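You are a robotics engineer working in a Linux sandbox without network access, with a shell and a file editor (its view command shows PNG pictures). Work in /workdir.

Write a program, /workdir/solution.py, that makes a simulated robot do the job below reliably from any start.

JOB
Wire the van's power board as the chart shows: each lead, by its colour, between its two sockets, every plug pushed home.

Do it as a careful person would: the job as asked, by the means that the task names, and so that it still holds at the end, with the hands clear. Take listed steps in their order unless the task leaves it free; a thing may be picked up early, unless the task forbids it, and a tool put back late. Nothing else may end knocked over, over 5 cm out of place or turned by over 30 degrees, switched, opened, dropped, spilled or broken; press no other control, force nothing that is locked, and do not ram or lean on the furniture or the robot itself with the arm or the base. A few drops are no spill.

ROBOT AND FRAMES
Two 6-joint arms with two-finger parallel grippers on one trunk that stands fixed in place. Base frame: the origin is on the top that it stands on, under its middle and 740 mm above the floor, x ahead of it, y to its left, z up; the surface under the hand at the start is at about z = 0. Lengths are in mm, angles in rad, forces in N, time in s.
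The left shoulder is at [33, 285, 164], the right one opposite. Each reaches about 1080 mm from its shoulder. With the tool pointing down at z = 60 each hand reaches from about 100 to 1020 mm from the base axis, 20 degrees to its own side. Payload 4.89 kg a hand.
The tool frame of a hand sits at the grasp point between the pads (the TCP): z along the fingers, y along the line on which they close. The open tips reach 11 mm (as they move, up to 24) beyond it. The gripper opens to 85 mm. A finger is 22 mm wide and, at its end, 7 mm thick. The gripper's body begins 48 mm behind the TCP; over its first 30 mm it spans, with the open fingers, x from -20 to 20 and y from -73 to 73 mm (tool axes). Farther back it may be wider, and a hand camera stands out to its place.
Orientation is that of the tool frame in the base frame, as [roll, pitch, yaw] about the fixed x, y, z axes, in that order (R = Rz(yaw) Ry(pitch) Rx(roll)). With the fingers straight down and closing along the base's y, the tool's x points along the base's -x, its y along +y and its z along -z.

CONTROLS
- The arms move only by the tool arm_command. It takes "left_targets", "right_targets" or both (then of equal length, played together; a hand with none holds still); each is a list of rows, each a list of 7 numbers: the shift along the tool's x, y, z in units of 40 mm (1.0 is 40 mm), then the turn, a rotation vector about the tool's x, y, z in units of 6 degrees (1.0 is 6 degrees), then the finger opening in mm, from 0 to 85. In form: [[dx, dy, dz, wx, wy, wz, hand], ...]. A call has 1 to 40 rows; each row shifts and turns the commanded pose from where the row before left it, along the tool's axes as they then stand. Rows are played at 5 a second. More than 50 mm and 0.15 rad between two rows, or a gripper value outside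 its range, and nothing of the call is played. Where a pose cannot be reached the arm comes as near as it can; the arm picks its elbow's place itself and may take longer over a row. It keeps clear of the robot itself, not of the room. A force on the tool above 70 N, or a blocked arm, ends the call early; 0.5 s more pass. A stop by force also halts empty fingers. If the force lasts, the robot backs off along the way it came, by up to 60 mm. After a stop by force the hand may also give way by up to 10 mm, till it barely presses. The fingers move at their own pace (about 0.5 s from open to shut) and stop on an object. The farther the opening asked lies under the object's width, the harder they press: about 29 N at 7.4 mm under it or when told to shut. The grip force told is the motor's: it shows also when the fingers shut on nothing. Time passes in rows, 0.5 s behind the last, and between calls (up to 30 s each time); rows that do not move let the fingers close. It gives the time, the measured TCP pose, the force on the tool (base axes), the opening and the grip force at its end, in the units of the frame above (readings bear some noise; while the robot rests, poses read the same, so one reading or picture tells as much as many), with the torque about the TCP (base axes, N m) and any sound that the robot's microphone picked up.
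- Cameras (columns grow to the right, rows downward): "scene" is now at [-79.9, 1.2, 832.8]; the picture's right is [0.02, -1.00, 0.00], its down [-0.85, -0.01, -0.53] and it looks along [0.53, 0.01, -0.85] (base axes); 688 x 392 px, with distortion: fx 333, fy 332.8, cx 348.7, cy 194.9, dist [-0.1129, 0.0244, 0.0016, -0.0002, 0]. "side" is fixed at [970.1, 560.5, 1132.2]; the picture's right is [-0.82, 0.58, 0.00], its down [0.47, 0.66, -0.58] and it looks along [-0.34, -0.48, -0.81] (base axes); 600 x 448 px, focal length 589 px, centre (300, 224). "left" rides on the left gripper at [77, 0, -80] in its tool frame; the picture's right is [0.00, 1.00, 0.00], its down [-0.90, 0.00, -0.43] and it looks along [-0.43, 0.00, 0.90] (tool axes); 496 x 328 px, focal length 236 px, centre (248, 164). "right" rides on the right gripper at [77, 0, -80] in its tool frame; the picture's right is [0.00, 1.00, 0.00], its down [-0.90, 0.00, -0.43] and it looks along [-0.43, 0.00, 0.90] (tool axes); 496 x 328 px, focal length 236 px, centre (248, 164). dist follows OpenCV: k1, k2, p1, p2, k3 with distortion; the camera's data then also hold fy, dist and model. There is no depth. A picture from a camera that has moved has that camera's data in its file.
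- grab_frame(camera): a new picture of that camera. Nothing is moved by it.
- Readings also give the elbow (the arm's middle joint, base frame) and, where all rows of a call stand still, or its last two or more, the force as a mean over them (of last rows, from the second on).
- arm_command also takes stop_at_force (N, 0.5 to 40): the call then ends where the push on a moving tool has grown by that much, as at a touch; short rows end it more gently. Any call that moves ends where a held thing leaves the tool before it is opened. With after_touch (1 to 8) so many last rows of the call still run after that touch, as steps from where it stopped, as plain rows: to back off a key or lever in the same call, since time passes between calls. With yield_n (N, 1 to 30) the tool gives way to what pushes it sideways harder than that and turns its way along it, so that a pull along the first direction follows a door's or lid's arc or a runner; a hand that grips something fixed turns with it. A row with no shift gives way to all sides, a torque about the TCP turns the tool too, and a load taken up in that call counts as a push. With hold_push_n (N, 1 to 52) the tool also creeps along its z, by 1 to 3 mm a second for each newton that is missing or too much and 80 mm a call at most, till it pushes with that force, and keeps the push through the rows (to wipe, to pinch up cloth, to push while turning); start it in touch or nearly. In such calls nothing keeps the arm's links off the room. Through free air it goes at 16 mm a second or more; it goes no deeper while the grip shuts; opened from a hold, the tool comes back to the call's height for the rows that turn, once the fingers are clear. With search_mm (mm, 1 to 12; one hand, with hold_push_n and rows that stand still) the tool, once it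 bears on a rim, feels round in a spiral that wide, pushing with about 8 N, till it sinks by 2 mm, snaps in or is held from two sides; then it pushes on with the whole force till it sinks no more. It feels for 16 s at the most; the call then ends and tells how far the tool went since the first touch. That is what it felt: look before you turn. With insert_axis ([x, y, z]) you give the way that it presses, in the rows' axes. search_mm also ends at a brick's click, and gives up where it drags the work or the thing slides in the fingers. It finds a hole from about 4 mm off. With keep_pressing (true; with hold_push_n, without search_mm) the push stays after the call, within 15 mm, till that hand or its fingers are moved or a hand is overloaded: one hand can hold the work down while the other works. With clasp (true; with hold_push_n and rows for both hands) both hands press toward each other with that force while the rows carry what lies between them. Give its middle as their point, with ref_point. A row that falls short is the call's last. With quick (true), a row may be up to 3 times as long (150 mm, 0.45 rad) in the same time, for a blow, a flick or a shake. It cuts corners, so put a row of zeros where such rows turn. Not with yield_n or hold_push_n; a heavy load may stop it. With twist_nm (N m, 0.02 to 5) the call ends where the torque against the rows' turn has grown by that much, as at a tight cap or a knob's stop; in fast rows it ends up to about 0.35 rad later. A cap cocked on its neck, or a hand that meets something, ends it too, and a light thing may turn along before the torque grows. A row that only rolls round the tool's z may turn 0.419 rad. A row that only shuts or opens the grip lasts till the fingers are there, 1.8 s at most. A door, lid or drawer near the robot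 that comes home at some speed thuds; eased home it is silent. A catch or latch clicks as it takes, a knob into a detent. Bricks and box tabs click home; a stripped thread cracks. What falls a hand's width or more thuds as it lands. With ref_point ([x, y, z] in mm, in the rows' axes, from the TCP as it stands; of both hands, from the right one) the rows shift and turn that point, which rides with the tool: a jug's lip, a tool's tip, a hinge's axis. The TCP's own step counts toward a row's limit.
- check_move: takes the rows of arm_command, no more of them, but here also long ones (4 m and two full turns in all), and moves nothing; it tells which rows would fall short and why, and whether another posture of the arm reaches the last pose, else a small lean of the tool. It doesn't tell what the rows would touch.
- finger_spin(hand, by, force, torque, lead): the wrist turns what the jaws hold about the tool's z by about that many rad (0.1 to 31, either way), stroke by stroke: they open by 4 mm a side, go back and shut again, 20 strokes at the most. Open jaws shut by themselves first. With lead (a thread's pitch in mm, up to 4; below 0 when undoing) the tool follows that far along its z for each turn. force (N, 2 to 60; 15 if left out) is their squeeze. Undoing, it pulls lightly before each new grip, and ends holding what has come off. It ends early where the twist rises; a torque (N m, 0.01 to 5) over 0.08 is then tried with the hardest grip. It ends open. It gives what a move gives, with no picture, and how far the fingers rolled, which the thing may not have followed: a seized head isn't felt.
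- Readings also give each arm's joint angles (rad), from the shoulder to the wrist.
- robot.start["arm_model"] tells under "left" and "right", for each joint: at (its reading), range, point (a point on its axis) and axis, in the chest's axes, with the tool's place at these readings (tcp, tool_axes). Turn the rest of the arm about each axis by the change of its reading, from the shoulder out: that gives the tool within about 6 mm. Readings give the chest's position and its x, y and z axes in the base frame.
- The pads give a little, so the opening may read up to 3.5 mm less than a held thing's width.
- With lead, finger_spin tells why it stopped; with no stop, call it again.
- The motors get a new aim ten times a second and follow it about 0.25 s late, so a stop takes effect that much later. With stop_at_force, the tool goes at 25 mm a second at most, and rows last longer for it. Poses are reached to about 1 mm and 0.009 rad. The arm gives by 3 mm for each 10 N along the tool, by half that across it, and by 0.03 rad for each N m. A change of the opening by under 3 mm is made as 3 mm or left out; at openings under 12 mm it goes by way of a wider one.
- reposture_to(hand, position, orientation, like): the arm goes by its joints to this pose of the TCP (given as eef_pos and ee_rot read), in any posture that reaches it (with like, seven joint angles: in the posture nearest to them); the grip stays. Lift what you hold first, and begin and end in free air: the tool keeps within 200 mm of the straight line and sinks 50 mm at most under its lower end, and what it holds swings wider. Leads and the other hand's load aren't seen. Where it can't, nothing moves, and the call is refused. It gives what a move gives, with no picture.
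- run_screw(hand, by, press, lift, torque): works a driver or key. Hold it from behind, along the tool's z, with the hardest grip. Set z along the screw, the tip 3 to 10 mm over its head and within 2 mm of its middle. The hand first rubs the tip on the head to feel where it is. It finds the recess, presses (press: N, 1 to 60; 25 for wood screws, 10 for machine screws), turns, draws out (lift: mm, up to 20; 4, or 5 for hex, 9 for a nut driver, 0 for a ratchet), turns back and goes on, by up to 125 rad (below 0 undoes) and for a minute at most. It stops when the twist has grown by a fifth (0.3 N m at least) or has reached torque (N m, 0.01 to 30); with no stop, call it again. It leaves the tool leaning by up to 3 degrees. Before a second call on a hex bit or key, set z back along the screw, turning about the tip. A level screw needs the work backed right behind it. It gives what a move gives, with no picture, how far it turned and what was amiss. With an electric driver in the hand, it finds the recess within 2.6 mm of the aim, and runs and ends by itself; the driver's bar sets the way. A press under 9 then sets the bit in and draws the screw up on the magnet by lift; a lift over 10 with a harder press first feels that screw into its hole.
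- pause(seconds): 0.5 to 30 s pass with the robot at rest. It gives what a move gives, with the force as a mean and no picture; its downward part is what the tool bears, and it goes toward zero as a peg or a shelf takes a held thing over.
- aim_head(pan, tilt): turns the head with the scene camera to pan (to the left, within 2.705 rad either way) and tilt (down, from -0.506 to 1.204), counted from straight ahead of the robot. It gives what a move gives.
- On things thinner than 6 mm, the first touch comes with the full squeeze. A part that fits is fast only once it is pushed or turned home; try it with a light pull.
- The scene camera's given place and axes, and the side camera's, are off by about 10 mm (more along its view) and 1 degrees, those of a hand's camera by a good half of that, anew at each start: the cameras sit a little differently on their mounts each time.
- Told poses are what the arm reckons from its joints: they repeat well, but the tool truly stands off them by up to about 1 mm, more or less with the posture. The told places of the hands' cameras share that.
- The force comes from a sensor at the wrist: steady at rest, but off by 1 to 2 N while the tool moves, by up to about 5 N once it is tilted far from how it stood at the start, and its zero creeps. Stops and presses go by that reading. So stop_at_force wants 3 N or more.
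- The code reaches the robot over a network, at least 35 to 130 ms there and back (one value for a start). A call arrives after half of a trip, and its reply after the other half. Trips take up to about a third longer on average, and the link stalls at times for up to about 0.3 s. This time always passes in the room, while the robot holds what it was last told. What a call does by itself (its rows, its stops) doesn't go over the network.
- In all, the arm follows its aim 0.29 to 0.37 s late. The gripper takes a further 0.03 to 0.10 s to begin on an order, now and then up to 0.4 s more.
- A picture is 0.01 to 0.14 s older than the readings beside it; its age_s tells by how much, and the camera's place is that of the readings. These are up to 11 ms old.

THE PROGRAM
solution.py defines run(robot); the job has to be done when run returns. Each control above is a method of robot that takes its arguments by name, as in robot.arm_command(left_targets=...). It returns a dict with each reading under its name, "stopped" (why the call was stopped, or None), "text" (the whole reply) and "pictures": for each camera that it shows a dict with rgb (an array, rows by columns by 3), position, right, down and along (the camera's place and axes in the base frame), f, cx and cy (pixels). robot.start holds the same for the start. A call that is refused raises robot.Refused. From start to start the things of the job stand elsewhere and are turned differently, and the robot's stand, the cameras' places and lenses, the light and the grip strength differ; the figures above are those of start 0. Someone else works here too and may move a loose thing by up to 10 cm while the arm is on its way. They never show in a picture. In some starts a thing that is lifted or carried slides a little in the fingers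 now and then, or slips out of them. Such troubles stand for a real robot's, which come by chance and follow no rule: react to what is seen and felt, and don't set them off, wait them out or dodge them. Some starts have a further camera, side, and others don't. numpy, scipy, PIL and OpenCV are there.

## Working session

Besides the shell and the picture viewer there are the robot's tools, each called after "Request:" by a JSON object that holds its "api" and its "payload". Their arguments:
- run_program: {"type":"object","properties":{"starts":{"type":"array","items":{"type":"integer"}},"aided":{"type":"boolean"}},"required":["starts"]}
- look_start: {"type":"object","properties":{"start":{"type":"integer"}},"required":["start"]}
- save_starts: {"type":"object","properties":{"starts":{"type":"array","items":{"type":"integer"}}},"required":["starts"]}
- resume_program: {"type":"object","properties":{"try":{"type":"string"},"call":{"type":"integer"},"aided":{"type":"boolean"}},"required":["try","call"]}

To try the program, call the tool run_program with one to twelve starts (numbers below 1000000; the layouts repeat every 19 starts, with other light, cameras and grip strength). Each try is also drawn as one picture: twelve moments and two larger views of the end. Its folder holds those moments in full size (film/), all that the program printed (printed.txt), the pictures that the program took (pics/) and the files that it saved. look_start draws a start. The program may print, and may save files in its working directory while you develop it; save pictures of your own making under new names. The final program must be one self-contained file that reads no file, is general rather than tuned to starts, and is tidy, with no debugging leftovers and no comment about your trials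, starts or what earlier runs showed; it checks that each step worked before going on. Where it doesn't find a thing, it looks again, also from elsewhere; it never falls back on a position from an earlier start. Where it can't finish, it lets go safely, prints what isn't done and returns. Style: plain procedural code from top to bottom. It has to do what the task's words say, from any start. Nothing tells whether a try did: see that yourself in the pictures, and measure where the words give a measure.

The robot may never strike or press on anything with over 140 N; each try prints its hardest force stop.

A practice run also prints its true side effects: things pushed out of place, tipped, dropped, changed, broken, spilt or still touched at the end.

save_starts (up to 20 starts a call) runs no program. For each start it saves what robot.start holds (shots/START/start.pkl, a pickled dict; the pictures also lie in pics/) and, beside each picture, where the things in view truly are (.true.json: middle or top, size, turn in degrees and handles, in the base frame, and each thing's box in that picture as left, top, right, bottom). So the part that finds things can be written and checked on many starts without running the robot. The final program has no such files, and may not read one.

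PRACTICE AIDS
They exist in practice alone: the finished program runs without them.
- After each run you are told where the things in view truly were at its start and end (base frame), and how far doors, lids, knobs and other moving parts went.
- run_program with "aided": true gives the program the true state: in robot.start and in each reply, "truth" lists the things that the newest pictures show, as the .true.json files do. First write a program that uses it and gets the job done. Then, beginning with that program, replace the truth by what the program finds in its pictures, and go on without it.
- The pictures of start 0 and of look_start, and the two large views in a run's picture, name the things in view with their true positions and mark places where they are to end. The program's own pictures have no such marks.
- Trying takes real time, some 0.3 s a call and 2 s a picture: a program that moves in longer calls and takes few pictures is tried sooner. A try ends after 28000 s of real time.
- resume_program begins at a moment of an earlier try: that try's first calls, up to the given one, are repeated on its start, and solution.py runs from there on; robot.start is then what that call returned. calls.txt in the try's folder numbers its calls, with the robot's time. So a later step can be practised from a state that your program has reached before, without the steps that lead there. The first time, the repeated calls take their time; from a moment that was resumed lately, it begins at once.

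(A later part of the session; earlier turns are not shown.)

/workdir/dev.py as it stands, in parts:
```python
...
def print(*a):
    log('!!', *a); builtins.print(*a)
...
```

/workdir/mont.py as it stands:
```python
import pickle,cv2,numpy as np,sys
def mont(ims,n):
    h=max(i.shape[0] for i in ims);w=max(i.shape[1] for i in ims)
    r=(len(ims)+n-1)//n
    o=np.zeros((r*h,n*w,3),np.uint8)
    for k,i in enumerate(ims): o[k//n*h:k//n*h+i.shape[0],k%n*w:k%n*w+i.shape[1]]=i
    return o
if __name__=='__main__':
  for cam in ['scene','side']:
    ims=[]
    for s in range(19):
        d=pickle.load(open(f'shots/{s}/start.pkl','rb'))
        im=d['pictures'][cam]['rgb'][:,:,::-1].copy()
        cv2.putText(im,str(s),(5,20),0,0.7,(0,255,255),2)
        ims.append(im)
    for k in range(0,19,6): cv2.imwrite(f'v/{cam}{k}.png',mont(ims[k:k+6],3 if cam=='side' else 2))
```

```bash
cd /workdir && cat parts/60_insert.py parts/70_run.py dev.py build.sh
```

```text
# ---------------------------------------------------------------- plugging in

def plugging_pose(job, hand, name, yaw, height):
    """The pose that holds the plug upright with its pin's tip at a height over a socket."""
    grip = job.held[hand]
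    return pose_with(grip_point(grip, PIN_TIP), on_board(job, SOCKETS[name]) + height * UP,
                     yaw, grip.angle - np.pi / 2)


def working_yaws(job, hand, name):
    """The yaws at which a hand has room to work at a socket, the most comfortable first."""
    others = SimpleNamespace(**vars(job))
    others.plugged = {socket: colour for socket, colour in job.plugged.items() if socket != name}
    socket = on_board(job, SOCKETS[name])
    yaws = np.pi - SIDE[hand] * np.array([60, 80, 40, 100, 120, 20, 140, 0, 160]) * DEG
    return [yaw for yaw in yaws
            if all(clearance(others, {hand: np.r_[socket + height * UP, yaw, tilt]}) > 4
                   for height, tilt in ((14, PLUG_TILT), (200, PLUG_TILT), (28, 0)))]


def watching_poses(hand, over):
    """Poses from which the other hand sees the side of this hand's plug, past its own fingers."""
    for swing, side in itertools.product((115, 100, 130), (SIDE[hand], -SIDE[hand])):
        yield pose_with(np.array([0, 100 * side, 85]), over[:3], over[3] + side * swing * DEG, PLUG_TILT)


def plan_plugging(job, hand, name):
    """Poses with the plug high over its socket and the other hand watching it, or None."""
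    for height, yaw in itertools.product((CARRY_HEIGHT, 220), working_yaws(job, hand, name)):
        home = plugging_pose(job, hand, name, yaw, -10)
        for watch in watching_poses(hand, raised(home, height)):
            goals = {hand: raised(home, height), OTHER[hand]: watch}
            down = {**goals, hand: home}
            if min(clearance(job, down), slack(job, down)) > 0 and find_way(job, goals):
                return goals
    return None


def fit_for_plugging(grip):
    """Whether a plug stands well enough out of the fingers to be pushed in."""
    ahead = (grip.centre - TIPS) @ (grip_point(grip, 1) - grip.centre)
    return abs(grip.angle - PICK_TILT) < 13 * DEG and -8 < ahead < 8


def measure_grip(job, hand):
    """Look how the plug sits in the fingers, in case it has slid."""
    plug = held_plug(job, hand, [look(job, hand), look(job, OTHER[hand])])
    if plug is None:
        return
    tcp, axes = measured_frame(job, hand)
    axis = plug.axis @ axes
    seen = SimpleNamespace(centre=(plug.centre - tcp) @ axes * (1, 0, 1), angle=np.arctan2(axis[2], axis[0]))
    change = grip_point(seen, PIN_TIP) - grip_point(job.held[hand], PIN_TIP)
    log("   seen-believed", (plug.centre - tcp) @ axes - job.held[hand].centre, "pin", change, "angle %.1f" % (seen.angle / DEG), plug.scores * 100)
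    if np.linalg.norm(change) > 3 and plug.scores.min() > 0.2:
        job.held[hand] = seen


def pin_offset(job, hand, name):
    """Where the held plug's tip is, from the mouth of a socket."""
    tcp, axes = measured_frame(job, hand)
    return tcp + axes @ grip_point(job.held[hand], PIN_TIP) - on_board(job, SOCKETS[name])


def feel(job, hand, shift):
    """Shift the hand a little and give the force on it once it rests."""
    play(job, [{**job.pose, hand: shifted(job.pose[hand], shift)}] * 2, [hand])
    return np.array(job.reading[hand + "_ft_force"])


def relax(job, hand):
    feel(job, hand, 0.9 * (measured_frame(job, hand)[0] - job.aim[hand][0]))


def press(job, hand, limit):
    """Push down by small steps, giving way sideways; tell whether it is "home", "in" or "out"."""
    zero, force, heights, snapped = feel(job, hand, 0 * UP), 0 * UP, [], False
    for _ in range(30):
        force = feel(job, hand, np.r_[0.15 * force[:2], -1.6]) - zero
        log("push", np.r_[0, 0, measured_frame(job, hand)[0][2] - (heights or [measured_frame(job, hand)[0][2]])[0]], force)
        if force[2] > 2:
            heights.append(measured_frame(job, hand)[0][2])
        sunk = heights[0] - heights[-1] if heights else 0
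        if force[2] > 11 and (snapped or sunk < 0.6):
            break
        snapped |= "snap" in job.reading["text"]
        if force[2] > limit:
            break
    relax(job, hand)
    return "home" if snapped else "in" if sunk > 1.5 else "out"


def start_plug(job, hand, name, yaw):
    """Feel for the hole with the pin, and push as hard as the grip can hold."""
    hover = plugging_pose(job, hand, name, yaw, 2)
    move(job, {hand: shifted(hover, 14 * UP)}, step=25, eased=True)
    check_grips(job)
    hover = shifted(hover, 16 * UP - pin_offset(job, hand, name))
    if move(job, {hand: hover}, step=3, stop_at_force=6):
        hover = shifted(job.pose[hand], 4 * UP)
    offsets = level_grid(0, 3.2, 1.4, 1.4).reshape(-1, 3)
    offsets = [np.array([ahead, aside, 0]) for aside in (0, 1.4, -1.4) for ahead in (0, 1.7, -1.7, 3.4, -3.4)]
    for offset in sorted(offsets, key=lambda offset: np.hypot(offset[0], 1.6 * offset[1])):
        move(job, {hand: raised(job.pose[hand], hover[2])}, {hand: shifted(hover, turned(yaw) @ offset)}, step=2)
        outcome = press(job, hand, 0.55 * job.reading[hand + "_gripper_force"])
        note(job, outcome, hand, name)
        check_grips(job)
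        if outcome != "out":
            return outcome
    return "out"


def press_on_shoulder(job, hand, name, yaw):
    """Push a plug that stands part way in its socket home, with the finger tips on its top."""
    above = {hand: np.r_[on_board(job, SOCKETS[name]) + 38 * UP, yaw, 0]}
    move(job, above, step=5)
    set_fingers(job, hand, 8)
    zero, force, snapped = feel(job, hand, 0 * UP), 0 * UP, False
    while force[2] < (15 if snapped else 42) and job.pose[hand][2] > above[hand][2] - 36:
        snapped |= "snap" in job.reading["text"]
        force = feel(job, hand, np.r_[0.1 * force[:2], -2.5]) - zero
        log("push", np.r_[0, 0, measured_frame(job, hand)[0][2] - 24 - above[hand][2]], force)
    snapped |= "snap" in job.reading["text"]
    relax(job, hand)
    set_fingers(job, hand, 24)
    return snapped


def plug_in(job, hand, name, goals):
    travel(job, goals, step=30)
    check_grips(job)
    measure_grip(job, hand)
    yaw = goals[hand][3]
    if not fit_for_plugging(job.held[hand]):
        raise Trouble("the plug has slid in the fingers")
    outcome = start_plug(job, hand, name, yaw)
    if outcome == "out":
        lift_clear(job, hand)
        raise Trouble("the pin did not find " + name)
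    del job.held[hand]
    set_fingers(job, hand, 24)
    if outcome == "in" and not press_on_shoulder(job, hand, name, yaw):
        pull_out(job, hand, name, yaw)
        raise Trouble("the plug did not go home in " + name)
    move(job, {hand: shifted(job.pose[hand], 25 * UP + 20 * level(yaw))}, step=10)
    job.plugged[name] = job.colour
    lift_clear(job, hand)


def pull_out(job, hand, name, yaw):
    """Take the plug that stands in a socket, from close by, and draw it out."""
    centre = on_board(job, SOCKETS[name]) + BODY_HALF * UP
    grasp(job, hand, facing_pose(centre, yaw, -3), centre, PICK_TILT)
    job.plugged.pop(name, None)
    zero, force = feel(job, hand, 0 * UP), 0 * UP
    while job.pose[hand][2] < centre[2] + 20:
        force = feel(job, hand, np.r_[0.15 * force[:2], 2.5]) - zero
    lift_clear(job, hand)


def unplug(job, name):
    """Take a lead whose other end is loose back out of its socket."""
    centre = on_board(job, SOCKETS[name]) + BODY_HALF * UP
    for hand in nearer_first(job, centre):
        for yaw in working_yaws(job, hand, name):
            make_room_for(job, hand, centre)
            job.opening[hand] = 26
            travel(job, {hand: raised(facing_pose(centre, yaw, 20))})
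            move(job, {hand: facing_pose(centre, yaw, 20, 45)}, step=25, eased=True)
            move(job, {hand: facing_pose(centre, yaw, 20, 8)}, step=5, stop_at_force=8)
            return pull_out(job, hand, name, yaw)
    raise Trouble("there is no room at " + name)


# ---------------------------------------------------------------- the job

def plug_next(job, free):
    """Plug a held plug into a free socket, leaving the other hand one that it can reach."""
    pairs = list(itertools.product(job.held, free))
    middle = np.mean([SOCKETS[name][1] for name in free])
    pairs.sort(key=lambda pair: (SIDE[pair[0]] * (SOCKETS[pair[1]][1] - middle) < 0, abs(SOCKETS[pair[1]][1])))
    for hand, name in pairs:
        if all(working_yaws(job, OTHER[hand], other) for other in free if other != name):
            goals = plan_plugging(job, hand, name)
            if goals:
                return plug_in(job, hand, name, goals)
    raise Trouble("there is no room at " + " or ".join(free))


def next_step(job):
    """Do the one thing that brings the lead in hand nearer to being wired."""
    free = [name for name in job.wiring[job.colour] if name not in job.plugged]
    askew = [hand for hand, grip in job.held.items() if not fit_for_plugging(grip)]
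    if len(job.held) == len(free) and not askew:
        plug_next(job, free)
    elif len(job.held) == 2:
        let_hang(job, askew[0])
    elif len(free) == 1:
        for hand in askew:
            raise KeyError("lay down")
        unplug(job, *plugged_ends(job))
    elif job.held:
        take_free_plug(job)
    else:
        pick_up(job)
    check_grips(job)


def wire_lead(job, colour):
    job.colour, setbacks = colour, 0
    while len(plugged_ends(job)) < 2:
        try:
            next_step(job)
        except Trouble as trouble:
            print(f"{colour} lead: {trouble}")
            setbacks += 1
            if setbacks > 3:
                raise


def run(robot):
    job = new_job(robot)
    survey(job)
    for colour in sorted(COLOURS, key=lambda c: -sum(SOCKETS[name][0] for name in job.wiring[c])):
        wire_lead(job, colour)
    look_down(job, on_board(job, (0, 0, 40)), 330)
    travel(job, {hand: rest_pose(job, hand) for hand in HANDS})


# ================= DEV =================
import pickle, time, traceback, builtins
np.set_printoptions(suppress=True, precision=1, linewidth=200)
SHOTS = []; LOG = open('log.txt', 'w'); T0 = time.time(); NC = [0]; JOB = [None]
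def log(*a):
    j = JOB[0]
    builtins.print(f"[c{NC[0]} t{j.reading['time'] if j else 0:.0f}]", *a, file=LOG, flush=True)
def print(*a):
    log('!!', *a); builtins.print(*a)
def state(job): return pickle.loads(pickle.dumps({k: v for k, v in vars(job).items() if k not in ('robot', 'reading', 'overviews')}))
STATES = {}
class Spy:
    def __init__(s, r): s.r = r; s.start = r.start; s.Refused = r.Refused
    def __getattr__(s, n):
        def f(**k):
            job = JOB[0]
            if job and NC[0] in STATES:
                old = STATES[NC[0]]; STATES[NC[0]] = {**state(job), **{q: old[q] for q in ('pose', 'aim', 'opening')}}
            r = getattr(s.r, n)(**k); NC[0] += 1
            if job: STATES[NC[0]] = state(job)
            if n == 'grab_frame':
                c = k['camera']
                SHOTS.append(dict(tag=f'{job.colour} ' + '>'.join(STACK[-1:]), cam=c, pic=r['pictures'][c], truth=r.get('truth'), call=NC[0], job=state(job),
                                  last={k: v for k, v in job.reading.items() if k not in ('pictures', 'text', 'truth')}))
                for h, g in job.held.items():
                    tcp, ax = measured_frame(job, h)
                    for t in r.get('truth') or []:
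                        if t['name'] == job.colour + ' plug' and np.linalg.norm(t['centre'] - tcp) < 50:
                            e = (t['centre'] - tcp) @ ax - g.centre
                            if np.linalg.norm(e) > 2.5 or STACK[-1:] == ['measure_grip'] and c == h: log('   true-believed grip', h, e, 'tilt', t.get('tilt'), 'shot', len(SHOTS) - 1)
            else:
                for l in r['text'].splitlines():
                    if l.startswith('heard') or 'out of reach' in l: log('  ', l[:150])
                if r['stopped']: log('   STOP', r['stopped'][:80], [f.name for f in traceback.extract_stack()[-5:-3]])
            return r
        return f
STACK = []
def spy(name):
    g = globals()[name]
    def f(job, *a, **k):
        STACK.append(name)
        if name not in ('start_plug', 'find_lead', 'measure_grip', 'grasp'): log(name, job.colour, *[x for x in a if isinstance(x, str)], 'shot', len(SHOTS))
        try: return g(job, *a, **k)
        finally:
            STACK.pop()
            if name == 'grasp': log('   grasp', a[0], 'width', job.reading[a[0] + '_gripper_width'], job.reading[a[0] + '_gripper_force'], 'at', a[1][:3], a[1][3:] / DEG)
    globals()[name] = f
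for n_ in 'survey pick_up take_free_plug let_hang plug_in grasp measure_grip start_plug press_on_shoulder pull_out find_lead survey_table unplug lay_down sweep_socket check_board'.split():
    if n_ in globals(): spy(n_)
def note(job, what, hand, name):
    log('  ', what, pin_offset(job, hand, name), 'F', np.array(job.reading[hand + '_ft_force']), 'w', job.reading[hand + '_gripper_width'])
_plan_pick = plan_pick
def plan_pick(job, plugs):
    log('   plugs', *[f'{p.centre[:2]} s{p.score:.2f} c{p.clutter:.2f}' for p in plugs]); return _plan_pick(job, plugs)
_hanging_plug = hanging_plug
def hanging_plug(views, colour, middle, reach):
    p = _hanging_plug(views, colour, middle, reach)
    if p: log('   hangs', p.centre - middle, p.axis[:2] / DEG, p.scores * 100)
    return p
_new_job, _run = new_job, run
def new_job(robot):
    JOB[0] = _new_job(robot); return JOB[0]
def run(robot):
    try: _run(Spy(robot))
    except Exception: log(traceback.format_exc()); builtins.print(traceback.format_exc()[-200:])
    finally:
        log('END real', int(time.time() - T0))
        pickle.dump(SHOTS, open('shots.pkl', 'wb')); pickle.dump(STATES, open('states.pkl', 'wb'))
#!/bin/sh
cd /workdir
if [ "$1" = final ]; then cat parts/*.py > solution.py; else cat parts/*.py dev.py $1 > solution.py; fi
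python -m py_compile solution.py
```

```bash
cd /workdir && cat parts/20_board.py parts/30_chart.py
```

```text
# ---------------------------------------------------------------- pictures

def view_of(picture, mount):
    """A picture with its camera's place, corrected by how the camera sits on its mount."""
    axes = np.column_stack([picture["right"], picture["down"], picture["along"]])
    return SimpleNamespace(
        picture=picture, rgb=picture["rgb"], f=picture["f"],
        centre=np.array([picture["cx"], picture["cy"]]) - 0.5,
        position=picture["position"] + axes @ mount[:3],
        axes=axes @ Rotation.from_rotvec(mount[3:]).as_matrix())


def look(job, hand):
    return view_of(job.robot.grab_frame(camera=hand)["pictures"][hand], job.mount[hand])


def look_from(job, hand, poses):
    """A view from the first of the poses that the hand can get to, or None."""
    for pose in poses:
        if find_way(job, {hand: pose}):
            travel(job, {hand: pose})
            return look(job, hand)
    return None


def project(view, points):
    local = (points - view.position) @ view.axes
    return local[..., :2] / np.maximum(local[..., 2:], 1) * view.f + view.centre


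def sample(image, pixels):
    """The image's values at a two-dimensional array of pixel places."""
    return cv2.remap(image, np.clip(pixels, -9, 9999).astype(np.float32), None, cv2.INTER_LINEAR)


def level_grid(middle, half_x, half_y, step):
    xs, ys = (np.arange(-half, half + step / 2, step) for half in (half_x, half_y))
    return middle + np.stack(np.meshgrid(xs, ys, [0.0], indexing="ij"), -1)[:, :, 0]


def peak(scores):
    return np.unravel_index(np.argmax(scores), scores.shape)


# ---------------------------------------------------------------- the board

def ring_scores(view, middle, half_x, half_y, step):
    """How much each place of a level grid looks like a socket's two rings."""
    radius = np.linalg.norm(level_grid(0, 10, 10, step), axis=2)
    blur = max(0.7, 0.8 * np.linalg.norm(middle - view.position) / view.f)
    rings = sum(np.exp(-((radius - r) / blur) ** 2) for r in RING_RADII).astype(np.float32)
    grid = level_grid(middle, half_x + 10, half_y + 10, step)
    flat = sample(view.rgb.min(axis=2).astype(np.float32), project(view, grid))
    rings -= rings.mean()
    variance = cv2.blur(flat ** 2, rings.shape) - cv2.blur(flat, rings.shape) ** 2
    scores = cv2.filter2D(flat, -1, rings / (rings.std() * rings.size)) / np.sqrt(variance + 30)
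    rim = len(rings) // 2
    return scores[rim:-rim, rim:-rim]


def board_in(view):
    """The rough (x, y, z, yaw) of the board from the pattern of its sockets, or None."""
    low = np.array([s for s in SOCKETS.values() if s[2] < 50], float)
    middle = np.array([500.0, 0.0, low[:, 2].mean()])
    scores = cv2.dilate(ring_scores(view, middle, 400, 600, 1.0), np.ones((5, 5)))
    scores = cv2.GaussianBlur(np.maximum(scores, 0) ** 2, (0, 0), 1)[::2, ::2]
    places = level_grid(middle * (1, 1, 0), 400, 600, 2.0)
    best, board = 0.2, None
    for yaw in np.arange(-60, 60, 1.5) * DEG:
        shifts = np.rint((low @ turned(yaw).T)[:, :2] / 2).astype(int)
        total = sum(np.roll(scores, -shift, axis=(0, 1)) for shift in shifts) / len(low)
        if total.max() > best:
            best, board = total.max(), np.r_[places[peak(total)], yaw]
    return board


def rings_in(job, view, reach):
    """The sockets that show within reach of where they should be, as (name, pixel)."""
    step, slack = 0.25, 12
    places = {name: on_board(job, socket) for name, socket in SOCKETS.items()}
    scores = {name: ring_scores(view, place, reach, reach, step) for name, place in places.items()}
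    together = sum(np.maximum(s, 0) ** 3 for s in scores.values())
    row, column = peak(cv2.GaussianBlur(together, (0, 0), 4))
    window = np.s_[max(row - slack, 0):row + slack, max(column - slack, 0):column + slack]
    offsets = level_grid(0, reach, reach, step)[window]
    return [(name, project(view, places[name] + offsets[peak(s[window])]))
            for name, s in scores.items() if s[window].max() > 0.55]


def fit_board_and_mounts(job, pictures):
    """Fit the board's place and both cameras' mounts to the sockets in (hand, picture) pairs."""
    def misfit(values, seen):
        job.board, job.mount = values[:4], dict(zip(HANDS, values[4:].reshape(2, 6)))
        errors = [values[2:3] / 5, values[4:] / np.tile([25, 25, 25, 0.05, 0.05, 0.05], 2)]
        for (hand, picture), rings in zip(pictures, seen):
            if rings:
                places = on_board(job, [SOCKETS[name] for name, _ in rings])
                pixels = project(view_of(picture, job.mount[hand]), places)
                errors.append((pixels - [pixel for _, pixel in rings]).ravel())
        return np.concatenate(errors)

    for reach in (30, 10, 4):
        seen = [rings_in(job, view_of(p, job.mount[hand]), reach) for hand, p in pictures]
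        fit = least_squares(misfit, np.r_[job.board, job.mount["left"], job.mount["right"]],
                            args=(seen,), loss="soft_l1", f_scale=0.5, x_scale="jac")
        errors = misfit(fit.x, seen)
    good = [hand for (hand, _), rings in zip(pictures, seen) if len(rings) >= 6]
    return all(good.count(hand) >= 3 for hand in HANDS) and np.median(np.abs(errors)) < 0.4


# ---------------------------------------------------------------- the chart

def on_chart(chart, board_points):
    """Where the chart's plan shows points of the board."""
    x, y = board_points[..., 0], board_points[..., 1]
    on_sheet = PLAN_MIDDLE + PLAN_SCALE * np.stack([y, -x, 0 * x], -1)
    return np.r_[chart[:2], 0] + on_sheet @ chart_axes(chart).T


def chart_in(view):
    """The (x, y, yaw) of the chart's foot from the pale boxes of its plan, or None."""
    plan = level_grid(np.array([5.0, 0.0, 0.0]), 168, 178, 11.0).reshape(-1, 3)
    inside = [box_distance(plan, (x0, y0, 0), (x1, y1, 0)) == 0
              for x0, x1, y0, y1, _ in [PLATE, *MODULES]]
    pale = (~inside[0] | np.any(inside[1:], axis=0)).astype(float)
    rgb = view.rgb.astype(np.float32)
    paleness = np.clip(rgb[..., 2] / (rgb[..., 0] + 30), 0.2, 0.9)
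    chart = np.array([280.0, 0.0, 0.0])
    for spread, counts, blur in (((90, 250, 0.3), (16, 84, 13), 2.5),
                                 ((16, 10, 0.08), (17, 11, 17), 1.0)):
        image, best = cv2.GaussianBlur(paleness, (0, 0), blur), -1.0
        xs, ys, yaws = (np.linspace(c - s, c + s, n) for c, s, n in zip(chart, spread, counts))
        for x, yaw in itertools.product(xs, yaws):
            points = on_chart(np.array([x, 0, yaw]), plan) + ys[:, None, None] * level(np.pi / 2)
            values = sample(image, project(view, points))
            match = values @ (pale - pale.mean()) / (values.std(axis=1) + 1e-3)
            if match.max() > best:
                best, chart = match.max(), np.array([x, ys[match.argmax()], yaw])
    return chart if best > 0.45 * pale.std() * pale.size else None


def wiring_in(view, chart):
    """The two sockets of each colour from the dots on the chart's plan, or None."""
    dots = np.array(list(SOCKETS.values()))[:, None] + level_grid(0, 3, 3, 3.0).reshape(-1, 3)
    boxes = np.vstack([level_grid(np.array([x0 + x1, y0 + y1, 0]) / 2, 24, 30, 6.0)
                       for x0, x1, y0, y1, _ in MODULES])
    paper = np.median(sample(view.rgb, project(view, on_chart(chart, boxes))), axis=(0, 1))
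    inks = np.median(sample(view.rgb, project(view, on_chart(chart, dots))), axis=1) / paper
    hue, saturation, _ = cv2.cvtColor(inks[None].astype(np.float32), cv2.COLOR_RGB2HSV)[0].T
    wiring = {colour: [] for colour in COLOURS}
    for name, h, s in zip(SOCKETS, hue, saturation):
        nearest = min(HUES, key=lambda colour: abs(wrap((HUES[colour] - h) * DEG)))
        wiring[nearest if s > 0.25 else "white"].append(name)
    return wiring if all(len(names) == 2 for names in wiring.values()) else None


def find_board(job):
    for hand, y in itertools.product(HANDS, (20, 150)):
        travel(job, {h: rest_pose(job, h) for h in HANDS})
        target = np.array([490, SIDE[hand] * y, 40])
        view = look_from(job, hand, [viewing_pose(target, 380, np.pi, 15 * DEG)])
        job.board = board_in(view) if view else None
        if job.board is not None:
            return [(hand, view.picture)]
    raise Trouble("the board was not found")


def read_chart(job):
    for distance, hand in itertools.product((400, 360), HANDS):
        travel(job, {OTHER[hand]: rest_pose(job, OTHER[hand])})
        target = np.array([210, job.chart[1], 130])
        view = look_from(job, hand, [viewing_pose(target, distance, np.pi + SIDE[hand] * turn * DEG,
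                                                  55 * DEG) for turn in (15, 25, 35)])
        chart = chart_in(view) if view else None
        if chart is not None:
            job.chart, job.wiring = chart, wiring_in(view, chart)
            if job.wiring:
                job.chart_doubt = 0.0
                return
    raise Trouble("the chart could not be read")


def survey(job):
    """Find the board, calibrate both hand cameras on it and read the chart."""
    pictures = find_board(job)
    for distance in (270, 230, 300):
        for hand in HANDS:
            travel(job, {OTHER[hand]: rest_pose(job, OTHER[hand])})
            target = on_board(job, (0, 0, 40))
            for turn, tilts in ((90, (45, 35, 25)), (0, (5, -5)), (-90, (-15, -5))):
                view = look_from(job, hand, [
                    viewing_pose(target, distance, np.pi + SIDE[hand] * turn * DEG, tilt * DEG)
                    for tilt in tilts])
                pictures += [(hand, view.picture)] if view else []
        if fit_board_and_mounts(job, pictures):
            return read_chart(job)
    raise Trouble("the sockets could not be measured")
```

```bash
cd /workdir && cat load.py lg.py show.py mkres.py fake.py; ls runs shots; ls runs/011_start13
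```

```text
import glob,pickle,time,json,sys
for f in sorted(glob.glob('/workdir/parts/*.py')): exec(open(f).read())
np.set_printoptions(suppress=True,precision=2,linewidth=200)
from mont import mont
def J(s): return new_job(SimpleNamespace(start=pickle.load(open(f'/workdir/shots/{s%19}/start.pkl','rb'))))
import sys,re
L=open(sys.argv[1]+'/log.txt').read().splitlines()
a,b=(int(sys.argv[2]),int(sys.argv[3])) if len(sys.argv)>2 else (0,9999)
out=[];cur=None
for l in L:
    m=re.match(r'\[c(\d+) t(\d+)\] (.*)',l)
    if not m or not a<=int(m[1])<=b: continue
    t=m[3].strip()
    if t.startswith('push'):
        v=[float(x) for x in re.findall(r'-?\d+\.?\d*',t)]
        if cur is None: cur=len(out); out.append('    push')
        out[cur]+=f' {-v[2]:.1f}/{v[5]:.0f}'; last=v
    elif t.startswith('heard') and cur is not None: out[cur]+=' '+t[7:]
    else:
        if cur is not None: out[cur]+=f' lat {last[0]},{last[1]} Flat {last[3]},{last[4]}'
        cur=None
        if 'measure_grip' in t or 'STOP stopped in row 5' in t: continue
        out.append(f'c{m[1]} '+re.sub(r'\s+',' ',t)[:140])
print('\n'.join(out))
import pickle,cv2,sys
from mont import mont
S=pickle.load(open(sys.argv[1]+'/shots.pkl','rb'))
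idx=eval(sys.argv[2]) if len(sys.argv)>2 else range(len(S))
ims=[]
for i in idx:
    s=S[i];im=cv2.resize(s['pic']['rgb'][:,:,::-1],(496,328),interpolation=cv2.INTER_AREA)
    cv2.putText(im,f"{i} {s['cam']} {s['tag']}",(4,14),0,.5,(0,255,255),1);ims.append(im)
cv2.imwrite('v/a.png',mont(ims,int(sys.argv[3]) if len(sys.argv)>3 else 4))
# usage: mkres.py RUN CALL expfile  -> solution.py that restores the job and calls exp(job)
import sys,pickle,base64,os
S=pickle.load(open(f'runs/{sys.argv[1]}/states.pkl','rb'));n=int(sys.argv[2])
st=S[n]
open('/tmp/res.py','w').write(f'''
import base64
def _run(robot):
    job=new_job(robot); st=pickle.loads(base64.b64decode({base64.b64encode(pickle.dumps(st))!r}))
    vars(job).update(st); NC[0]={n}
    exp(job)
'''+open(sys.argv[3]).read())
os.system('./build.sh /tmp/res.py')
# kinematic dry run of the planning with perfect perception
exec(open("load.py").read())
import traceback
class Fake:
    def __init__(s,start):
        s.start=start; s.r=dict(start); s.t=0; s.n=0
        s.f={h:(np.array(start[h+'_eef_pos']),Rotation.from_euler('xyz',start[h+'_ee_rot']).as_matrix()) for h in HANDS}
    def arm_command(s,**k):
        for h in HANDS:
            for row in k.get(h+'_targets',[]):
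                p,R=s.f[h]; row=np.array(row)
                assert np.linalg.norm(row[:3])*40<=50 and np.linalg.norm(row[3:6])*6*DEG<=.15,row
                s.f[h]=(p+R@row[:3]*40,R@Rotation.from_rotvec(row[3:6]*6*DEG).as_matrix())
                s.r[h+'_gripper_width']=max(14,row[6])
            s.r[h+'_eef_pos']=s.f[h][0]; s.r[h+'_ee_rot']=Rotation.from_matrix(s.f[h][1]).as_euler('xyz')
        s.t+=.6+.2*max(len(k.get(h+'_targets',[])) for h in HANDS); s.n+=1
        s.r.update(stopped=None,text='heard: snap',time=s.t); return dict(s.r)
def look(job,h): return SimpleNamespace(position=job.pose[h][:3])
def note(*a): pass
def measure_grip(*a): pass
def lying_plugs(job,view,colour,middle,reach):
    return [p for p in PL.get(colour,[]) if np.abs(p.centre-middle)[:2].max()<reach]
def hanging_plug(views,colour,middle,reach):
    assert len(views)==3,len(views)
    return SimpleNamespace(centre=middle+np.random.uniform(-12,12,3),axis=-UP)
def start_plug(job,hand,name,yaw):
    move(job,{hand:plugging_pose(job,hand,name,yaw,-8.5)}); INFO.append(f'{hand[0]}{name}{round(-SIDE[hand]*wrap(yaw-np.pi)/DEG)}'); return 'home'
def clutter(v,p): return 0
def log(*a): pass
INFO=[];_play=play;MINC=[99]
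def play(job,steps,hands,**k):
    c=min(clearance(job,p) for p in steps)
    if c<-1: INFO.append(f'CLR{c:.0f}:'+'>'.join(f'{f.name}:{f.lineno}' for f in traceback.extract_stack()[-4:-2]))
    return _play(job,steps,hands,**k)
CH={0:(274,19,-.03),1:(292,-14,.08),4:(306,-56,0),5:(282,-67,.1),6:(290,-18,.13),7:(301,18,-.06),8:(276,2,0),13:(287,-90,.11),14:(270,17,.05),16:(306,-135,.09)}
def setup(s):
    global PL
    T={}
    for t in json.load(open(glob.glob(f'shots/{s}/pics/*scene.true.json')[0]))['things']:
        if 'plug' in t['name']: T.setdefault(t['name'].split()[0],[]).append(t)
    y0=round((np.mean([t['centre'][1] for c in('red','yellow','white') for t in T.get(c,[])])+np.mean([t['centre'][1] for c in('green','orange') for t in T.get(c,[])]))/100)*50
    PL={}
    for c,ts in T.items():
        for t in ts:
            a=level((t['yaw']+90)*DEG); a*=-np.sign(a[1]*(t['centre'][1]-y0))
            PL.setdefault(c,[]).append(SimpleNamespace(centre=np.array(t['centre']),axis=a,score=.7))
    for c,x,sd in(('purple',450,1),('blue',470,-1)):
        PL[c]=[SimpleNamespace(centre=np.array([x+d,y0+sd*250,7.]),axis=level(-sd*np.pi/2),score=.7) for d in(-22,22)]
    job=new_job(Fake(pickle.load(open(f'shots/{s}/start.pkl','rb'))))
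    job.board=np.array([489,y0,0,0.]); job.chart=np.array(CH[s],float); job.chart_doubt=0
    job.wiring=dict(red=['LOAD','IN'],yellow=['SOLAR','CHARGE'],orange=['A','LAMP'],white=['B','FAN'],green=['C','PHONE'],blue=['D','PUMP'],purple=['E','METER'])
    return job
if __name__=='__main__':
  for s in map(int,sys.argv[1:]):
    job=setup(s); t0=time.time(); out=[]
    travel(job,{h:rest_pose(job,h) for h in HANDS})
    for c in ("purple","green","blue","yellow","orange", "white", "red"):
        job.colour=c;o=c[:2]+':'
        try:
            n=0
            while len(plugged_ends(job))<2:
                next_step(job);n+=1
                if n==1:o+=list(job.held)[0][0]+'%d'%round(list(job.held.values())[0].angle/DEG)
        except Trouble as e:
            o+=' !!'+str(e)+'@'+'>'.join(f'{f.name}:{f.lineno}' for f in traceback.extract_tb(e.__traceback__)[2:-1]); job.held={}
            for n in job.wiring[c]: job.plugged[n]=c
        out.append(o+str(INFO).replace("'",''));INFO.clear()
    print(s,job.board[1],' '.join(out),'sim',int(job.robot.t),job.robot.n,'cpu',int(time.time()-t0),flush=True)
runs:
002_start1
003_start0
004_start0
005_start1
005_start13
005_start14
005_start16
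005_start4
005_start5
005_start6
005_start7
005_start8
005_start9
006_start14
006_start5
006_start8
007_start0
007_start7
007_start8
008_start0
009_start0
010_start13
011_start13
011_start16
011_start8

shots:
0
1
10
11
12
13
14
15
16
17
18
2
3
4
5
6
7
8
9
calls.txt
film
film.png
log.txt
pics
printed.txt
shots.pkl
solution.py
states.pkl
```

```bash
cd /workdir && python lg.py runs/011_start8 0 9999 | cut -c1-170 | head -150
```

```text
c0 survey None shot 0
c19 pick_up purple shot 8
c19 survey_table purple shot 8
c31 plugs [452.2 116.3] s0.76 c0.29 [408.6 111.9] s0.75 c0.21
c37 grasp left width 13.9 24.7 at [408.5 111.5 10.5] [-84. 60.]
c37 take_free_plug purple shot 14
c47 hangs [-1.2 -0.9 -2.1] [-0.8 3.6] [73.1 74. 77.6]
c50 grasp right width 13.9 24.7 at [487.5 152.3 207.4] [270. -30.]
c51 plug_in purple left E shot 17
c54 seen-believed [-0.4 0.3 -0.4] pin [ 0.8 0. -1.2] angle 56.4 [38.4 61.3]
    push -0.0/0 -0.0/2 -0.0/4 0.7/5 1.7/6 2.4/10 2.9/12 3.5/14 lat 0.0,0.0 Flat -1.2,1.9
c67 in [ 0.4 -0. -5. ] F [ 1.3 -0.4 5.3] w 13.9
c68 press_on_shoulder purple left E shot 19
    push 3.0/2 4.5/4 4.7/8 5.0/12 snap 8.7/10 9.1/14 9.2/19 lat 0.0,0.0 Flat -2.1,2.8
c82 plug_in purple right METER shot 19
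c85 seen-believed [0.5 0.3 0.6] pin [0.4 0. 0.6] angle 60.2 [42.1 55.9]
    push -0.0/1 -0.0/4 1.2/6 1.6/8 1.9/10 3.1/13 3.5/15 lat 0.0,0.0 Flat -1.6,-0.6
c97 in [ 0.4 -0.8 -3.3] F [3.8 3. 6.7] w 13.6
c98 press_on_shoulder purple right METER shot 21
    push 3.3/2 3.7/6 3.9/10 4.3/14 4.9/20 snap 8.9/18 8.9/23 lat 0.0,0.0 Flat -2.4,-1.6
c112 pick_up green shot 21
c115 plugs [ 356.2 -355.6] s0.78 c0.50 [ 385.1 -347.6] s0.78 c0.50
c120 STOP stopped in row 3 (right hand): the force on the tool changed by as much as was a ['f', 'grasp']
c122 grasp right width 24.0 0.0 at [ 356.1 -355.7 10.5] [97.9 60. ]
c122 !! green lead: the fingers met something
c122 pick_up green shot 23
c124 plugs [ 356. -355.4] s0.78 c0.49 [ 384.9 -347.4] s0.78 c0.50
c130 grasp right width 12.8 24.6 at [ 356.1 -355.8 10.5] [98.3 60. ]
c130 take_free_plug green shot 25
c140 hangs [-1. 1.6 -0.9] [-0.2 -4.5] [75.6 69.5 75.2]
c143 grasp left width 13.6 25.3 at [ 487.8 -351.2 208.7] [ 90. -30.]
c144 plug_in green right C shot 28
c146 true-believed grip right [-1.2 0.6 -0.1] tilt 2 shot 28
c146 true-believed grip left [-1.8 -0.2 2.5] tilt 2 shot 28
c147 true-believed grip left [-1.8 -0.2 2.5] tilt 2 shot 29
c147 seen-believed [-0.9 0.5 0.7] pin [0.2 0. 0.1] angle 57.0 [44.9 63.7]
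    push -0.0/1 -0.0/4 0.6/6 1.4/7 1.9/10 2.9/12 3.4/14 lat 0.0,0.0 Flat -2.0,-1.6
c159 in [ 0.5 -0.3 -3.9] F [5.3 2.8 5.8] w 12.8
c160 press_on_shoulder green right C shot 30
    push 3.0/2 3.8/6 4.4/11 5.0/14 5.5/18 snap 8.2/18 9.4/22 lat 0.0,0.0 Flat -1.8,-0.3
c174 plug_in green left PHONE shot 30
c176 true-believed grip left [-2. -0.1 2.2] tilt 2 shot 30
c177 true-believed grip left [-2. -0.1 2.2] tilt 2 shot 31
c177 seen-believed [-2.6 0.7 3.2] pin [-0.8 0. 2.1] angle 54.9 [28.4 56.4]
    push -0.0/5 -0.0/7 -0.0/11 0.1/15 lat 0.0,0.0 Flat -2.9,1.1
c186 out [-0.6 0.2 2.3] F [2.8 0.8 6.9] w 13.6
    push -0.0/3 0.4/4 1.3/5 2.3/6 3.0/9 3.7/11 4.2/13 snap 7.6/10 8.1/12 lat 0.0,0.0 Flat -0.2,0.1
c198 home [-1.2 2. -7. ] F [ 2.1 -1.2 7.6] w 12.8
c201 pick_up blue shot 32
c204 plugs [ 470.7 -352.4] s0.75 c0.50 [ 478.9 -380.7] s0.74 c0.49
c209 STOP stopped in row 3 (right hand): the force on the tool changed by as much as was a ['f', 'grasp']
c211 grasp right width 23.6 0.0 at [ 479.5 -380.6 6.5] [-1.7 30. ]
c211 !! blue lead: the fingers met something
c211 pick_up blue shot 34
c213 plugs [ 471.5 -349.3] s0.75 c0.50 [ 479.2 -380.4] s0.74 c0.50
c219 grasp right width 13.9 24.5 at [ 479.5 -380.8 6.5] [-1.6 30. ]
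c219 take_free_plug blue shot 36
c229 hangs [14.7 6. 14.2] [ 1.3 -3.6] [75.9 72.8 79.3]
c232 grasp left width 13.3 24.7 at [ 503.6 -346.7 223.8] [ 90. -30.]
c233 let_hang blue right shot 39
c237 take_free_plug blue shot 39
c243 hangs [-32.9 28.9 2.5] [14.9 15.1] [77.6 65.2 21.2]
c246 grasp right width 13.6 25.0 at [455.8 182.1 212. ] [270. -30.]
c247 plug_in blue right D shot 42
c250 seen-believed [ 2.8 -0.2 -6.5] pin [-5.2 0. -3.7] angle 80.7 [65.4 21.5]
c250 !! blue lead: the plug has slid in the fingers
c250 let_hang blue right shot 44
c254 take_free_plug blue shot 44
c260 hangs [-18.1 12.6 16. ] [19.5 23. ] [64.3 61.2 56.4]
c263 grasp right width 13.6 25.3 at [470.6 165.8 225.6] [270. -30.]
c264 plug_in blue right D shot 47
c267 seen-believed [-1.5 0.1 6.4] pin [-13.4 0. 9.6] angle 90.6 [51.4 45. ]
c267 !! blue lead: the plug has slid in the fingers
c267 let_hang blue right shot 49
c271 take_free_plug blue shot 49
c277 hangs [-17.6 15.9 15. ] [20.4 24.6] [66.4 64.1 59.2]
c280 grasp right width 13.9 24.4 at [471.1 169.2 224.5] [270. -30.]
c281 plug_in blue right D shot 52
c284 seen-believed [-0.2 0. 1.7] pin [-13. 0. 4.8] angle 92.4 [56.5 40.8]
c284 !! blue lead: the plug has slid in the fingers
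c284 Traceback (most recent call last):
c284 END real 766
```

View /workdir/runs/011_start8/film.png

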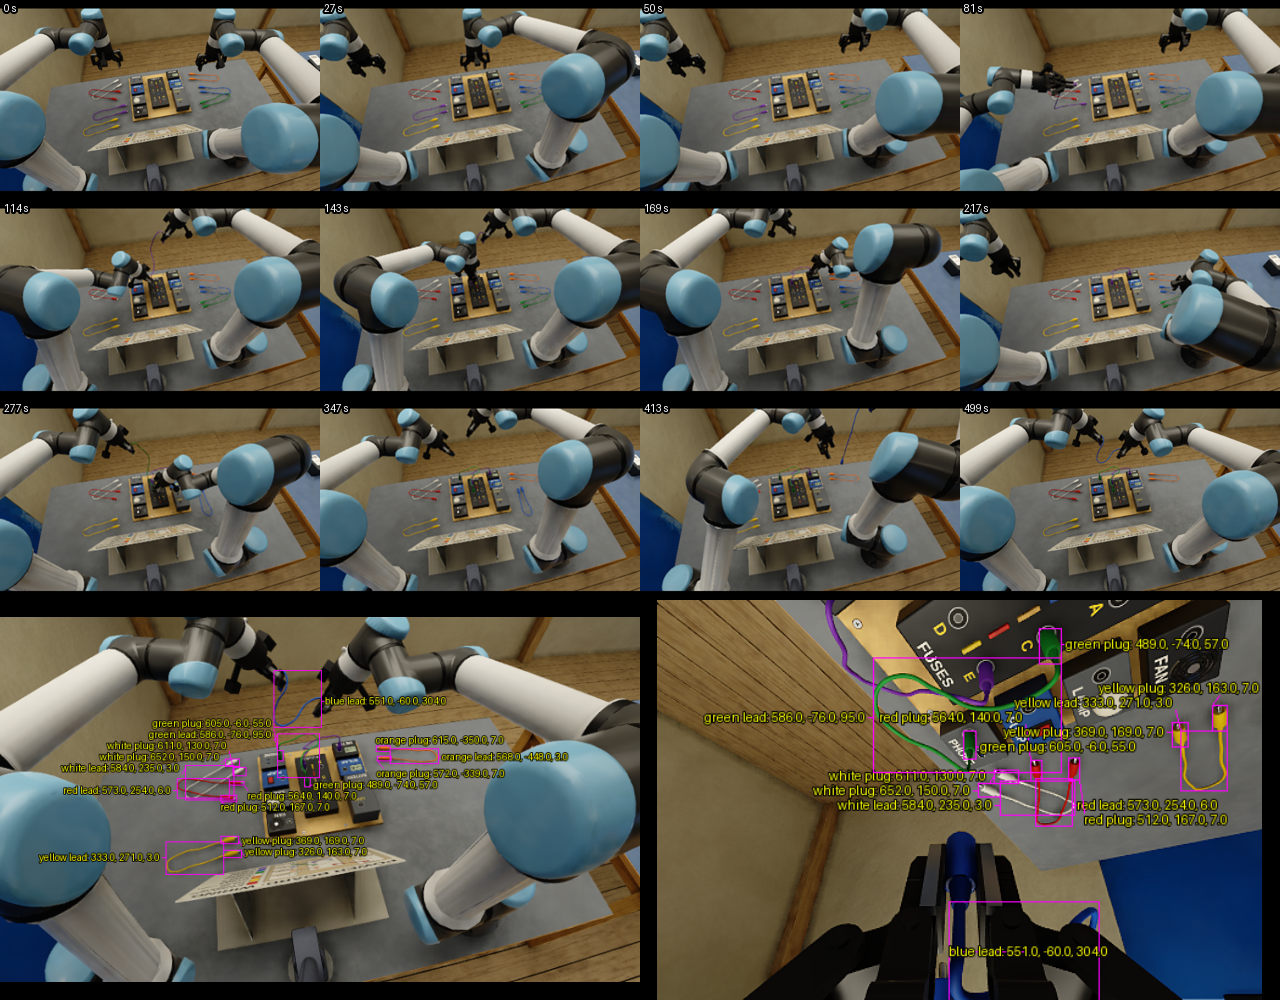

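```bash
cd /workdir
python - <<'E'
import json,glob
for s in range(19):
    T={}
    for f in glob.glob(f'shots/{s}/pics/*.true.json'):
        for t in json.load(open(f))['things']:
            if 'lead' in t['name']: T[t['name'][:2]]=t
    print(s,' '.join(f"{k}({t['centre'][0]:.0f},{t['centre'][1]:.0f},{t['centre'][2]:.0f})" for k,t in sorted(T.items(),key=lambda kv:(kv[1]['centre'][1]<0,kv[1]['centre'][0]))))
E
python - <<'E'
import pickle
for r in ('011_start8','011_start13','011_start16'):
    S=pickle.load(open(f'/workdir/runs/{r}/shots.pkl','rb'))
    print(r,[(i,s['tag']) for i,s in enumerate(S) if 'survey_table' in s['tag'] or 'find_lead' in s['tag']])
S=pickle.load(open(f'/workdir/runs/005_start5/shots.pkl','rb')); print([(i,s['tag']) for i,s in enumerate(S)], S[0].keys())
E
```

```text
0 ye(375,296,3) re(526,311,3) wh(637,325,3) gr(355,-380,3) bl(454,-422,3) or(605,-420,3)
1 ye(356,267,3) re(571,295,3) wh(676,305,3) gr(301,-393,3) bl(465,-422,3) or(609,-407,3)
2 ye(345,298,3) re(546,321,3) wh(618,327,3) gr(292,-387,3) bl(474,-404,3) or(645,-407,3)
3 ye(286,409,3) re(547,391,3) wh(623,411,3) gr(382,-300,3) bl(504,-330,3) or(636,-316,3)
4 ye(310,397,3) re(521,373,3) wh(600,424,3) gr(385,-304,3) bl(524,-290,3) or(682,-292,2)
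5 ye(342,391,3) re(512,433,4) wh(569,423,4) gr(427,-312,3) bl(522,-304,4) or(585,-291,7)
6 ye(414,410,5) re(495,391,4) wh(648,398,3) gr(353,-281,3) bl(483,-296,3) or(622,-281,3)
7 ye(415,353,3) re(509,324,3) wh(583,314,3) gr(463,-422,4) bl(491,-419,5) or(656,-381,3)
8 ye(333,271,3) re(573,254,6) wh(584,235,3) gr(388,-457,7) bl(450,-482,4) or(568,-448,3)
9 ye(264,372,3) re(506,398,3) wh(614,395,3) gr(415,-274,3) bl(503,-320,3) or(607,-285,3)
10 ye(341,299,3) re(524,269,3) wh(627,311,3) gr(350,-399,3) bl(494,-420,3) or(584,-389,3)
11 ye(373,316,3) re(534,282,3) wh(675,287,3) gr(401,-414,3) bl(494,-398,3) or(609,-396,3)
12 ye(373,388,3) re(541,411,3) wh(653,370,3) gr(343,-286,3) bl(479,-301,3) or(611,-325,3)
13 ye(309,205,3) re(528,228,3) wh(625,187,3) gr(438,-527,4) bl(492,-510,4) or(559,-518,3)
14 ye(360,325,3) re(531,329,3) wh(623,343,3) gr(380,-331,3) bl(501,-375,3) or(591,-334,3)
15 ye(393,324,3) re(557,307,3) wh(676,308,3) gr(369,-417,3) bl(531,-410,3) or(656,-365,3)
16 ye(241,244,3) re(551,282,3) wh(647,330,3) gr(359,-411,3) bl(501,-442,4) or(524,-396,3)
17 ye(381,264,3) re(537,254,3) wh(677,236,3) gr(314,-437,3) bl(479,-440,3) or(602,-423,3)
18 ye(330,368,3) re(567,400,3) wh(657,413,3) gr(431,-310,3) bl(526,-303,3) or(664,-285,3)
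011_start8 [(8, 'purple survey_table'), (9, 'purple survey_table'), (10, 'purple survey_table'), (11, 'purple survey_table'), (12, 'purple find_lead'), (21, 'green find_lead'), (23, 'green find_lead'), (32, 'blue find_lead'), (34, 'blue find_lead')]
011_start13 [(8, 'purple survey_table'), (9, 'purple survey_table'), (10, 'purple survey_table'), (11, 'purple survey_table'), (12, 'purple find_lead'), (21, 'green find_lead'), (23, 'green find_lead'), (35, 'blue find_lead'), (47, 'yellow find_lead'), (49, 'yellow find_lead')]
011_start16 [(8, 'purple survey_table'), (9, 'purple survey_table'), (10, 'purple survey_table'), (11, 'purple survey_table'), (12, 'purple find_lead'), (21, 'green find_lead'), (33, 'blue find_lead')]
[(0, 'find'), (1, 'chart'), (2, 'board'), (3, 'board'), (4, 'find'), (5, 'chart'), (6, 'board'), (7, 'board'), (8, 'leads')] dict_keys(['tag', 'cam', 'pic', 'truth', 'last'])
```

```bash
cd /workdir && cat > t1.py <<'E'
exec(open('load.py').read())
ims=[]
for r in ('011_start8','011_start13','011_start16'):
    S=pickle.load(open(f'/workdir/runs/{r}/shots.pkl','rb'))
    for i in (8,9,10,11):
        ims.append(S[i]['pic']['rgb'][:,:,::-1].copy())
cv2.imwrite('v/a.png',mont(ims,4))
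E
python t1.py
```

```text
(no output)
```

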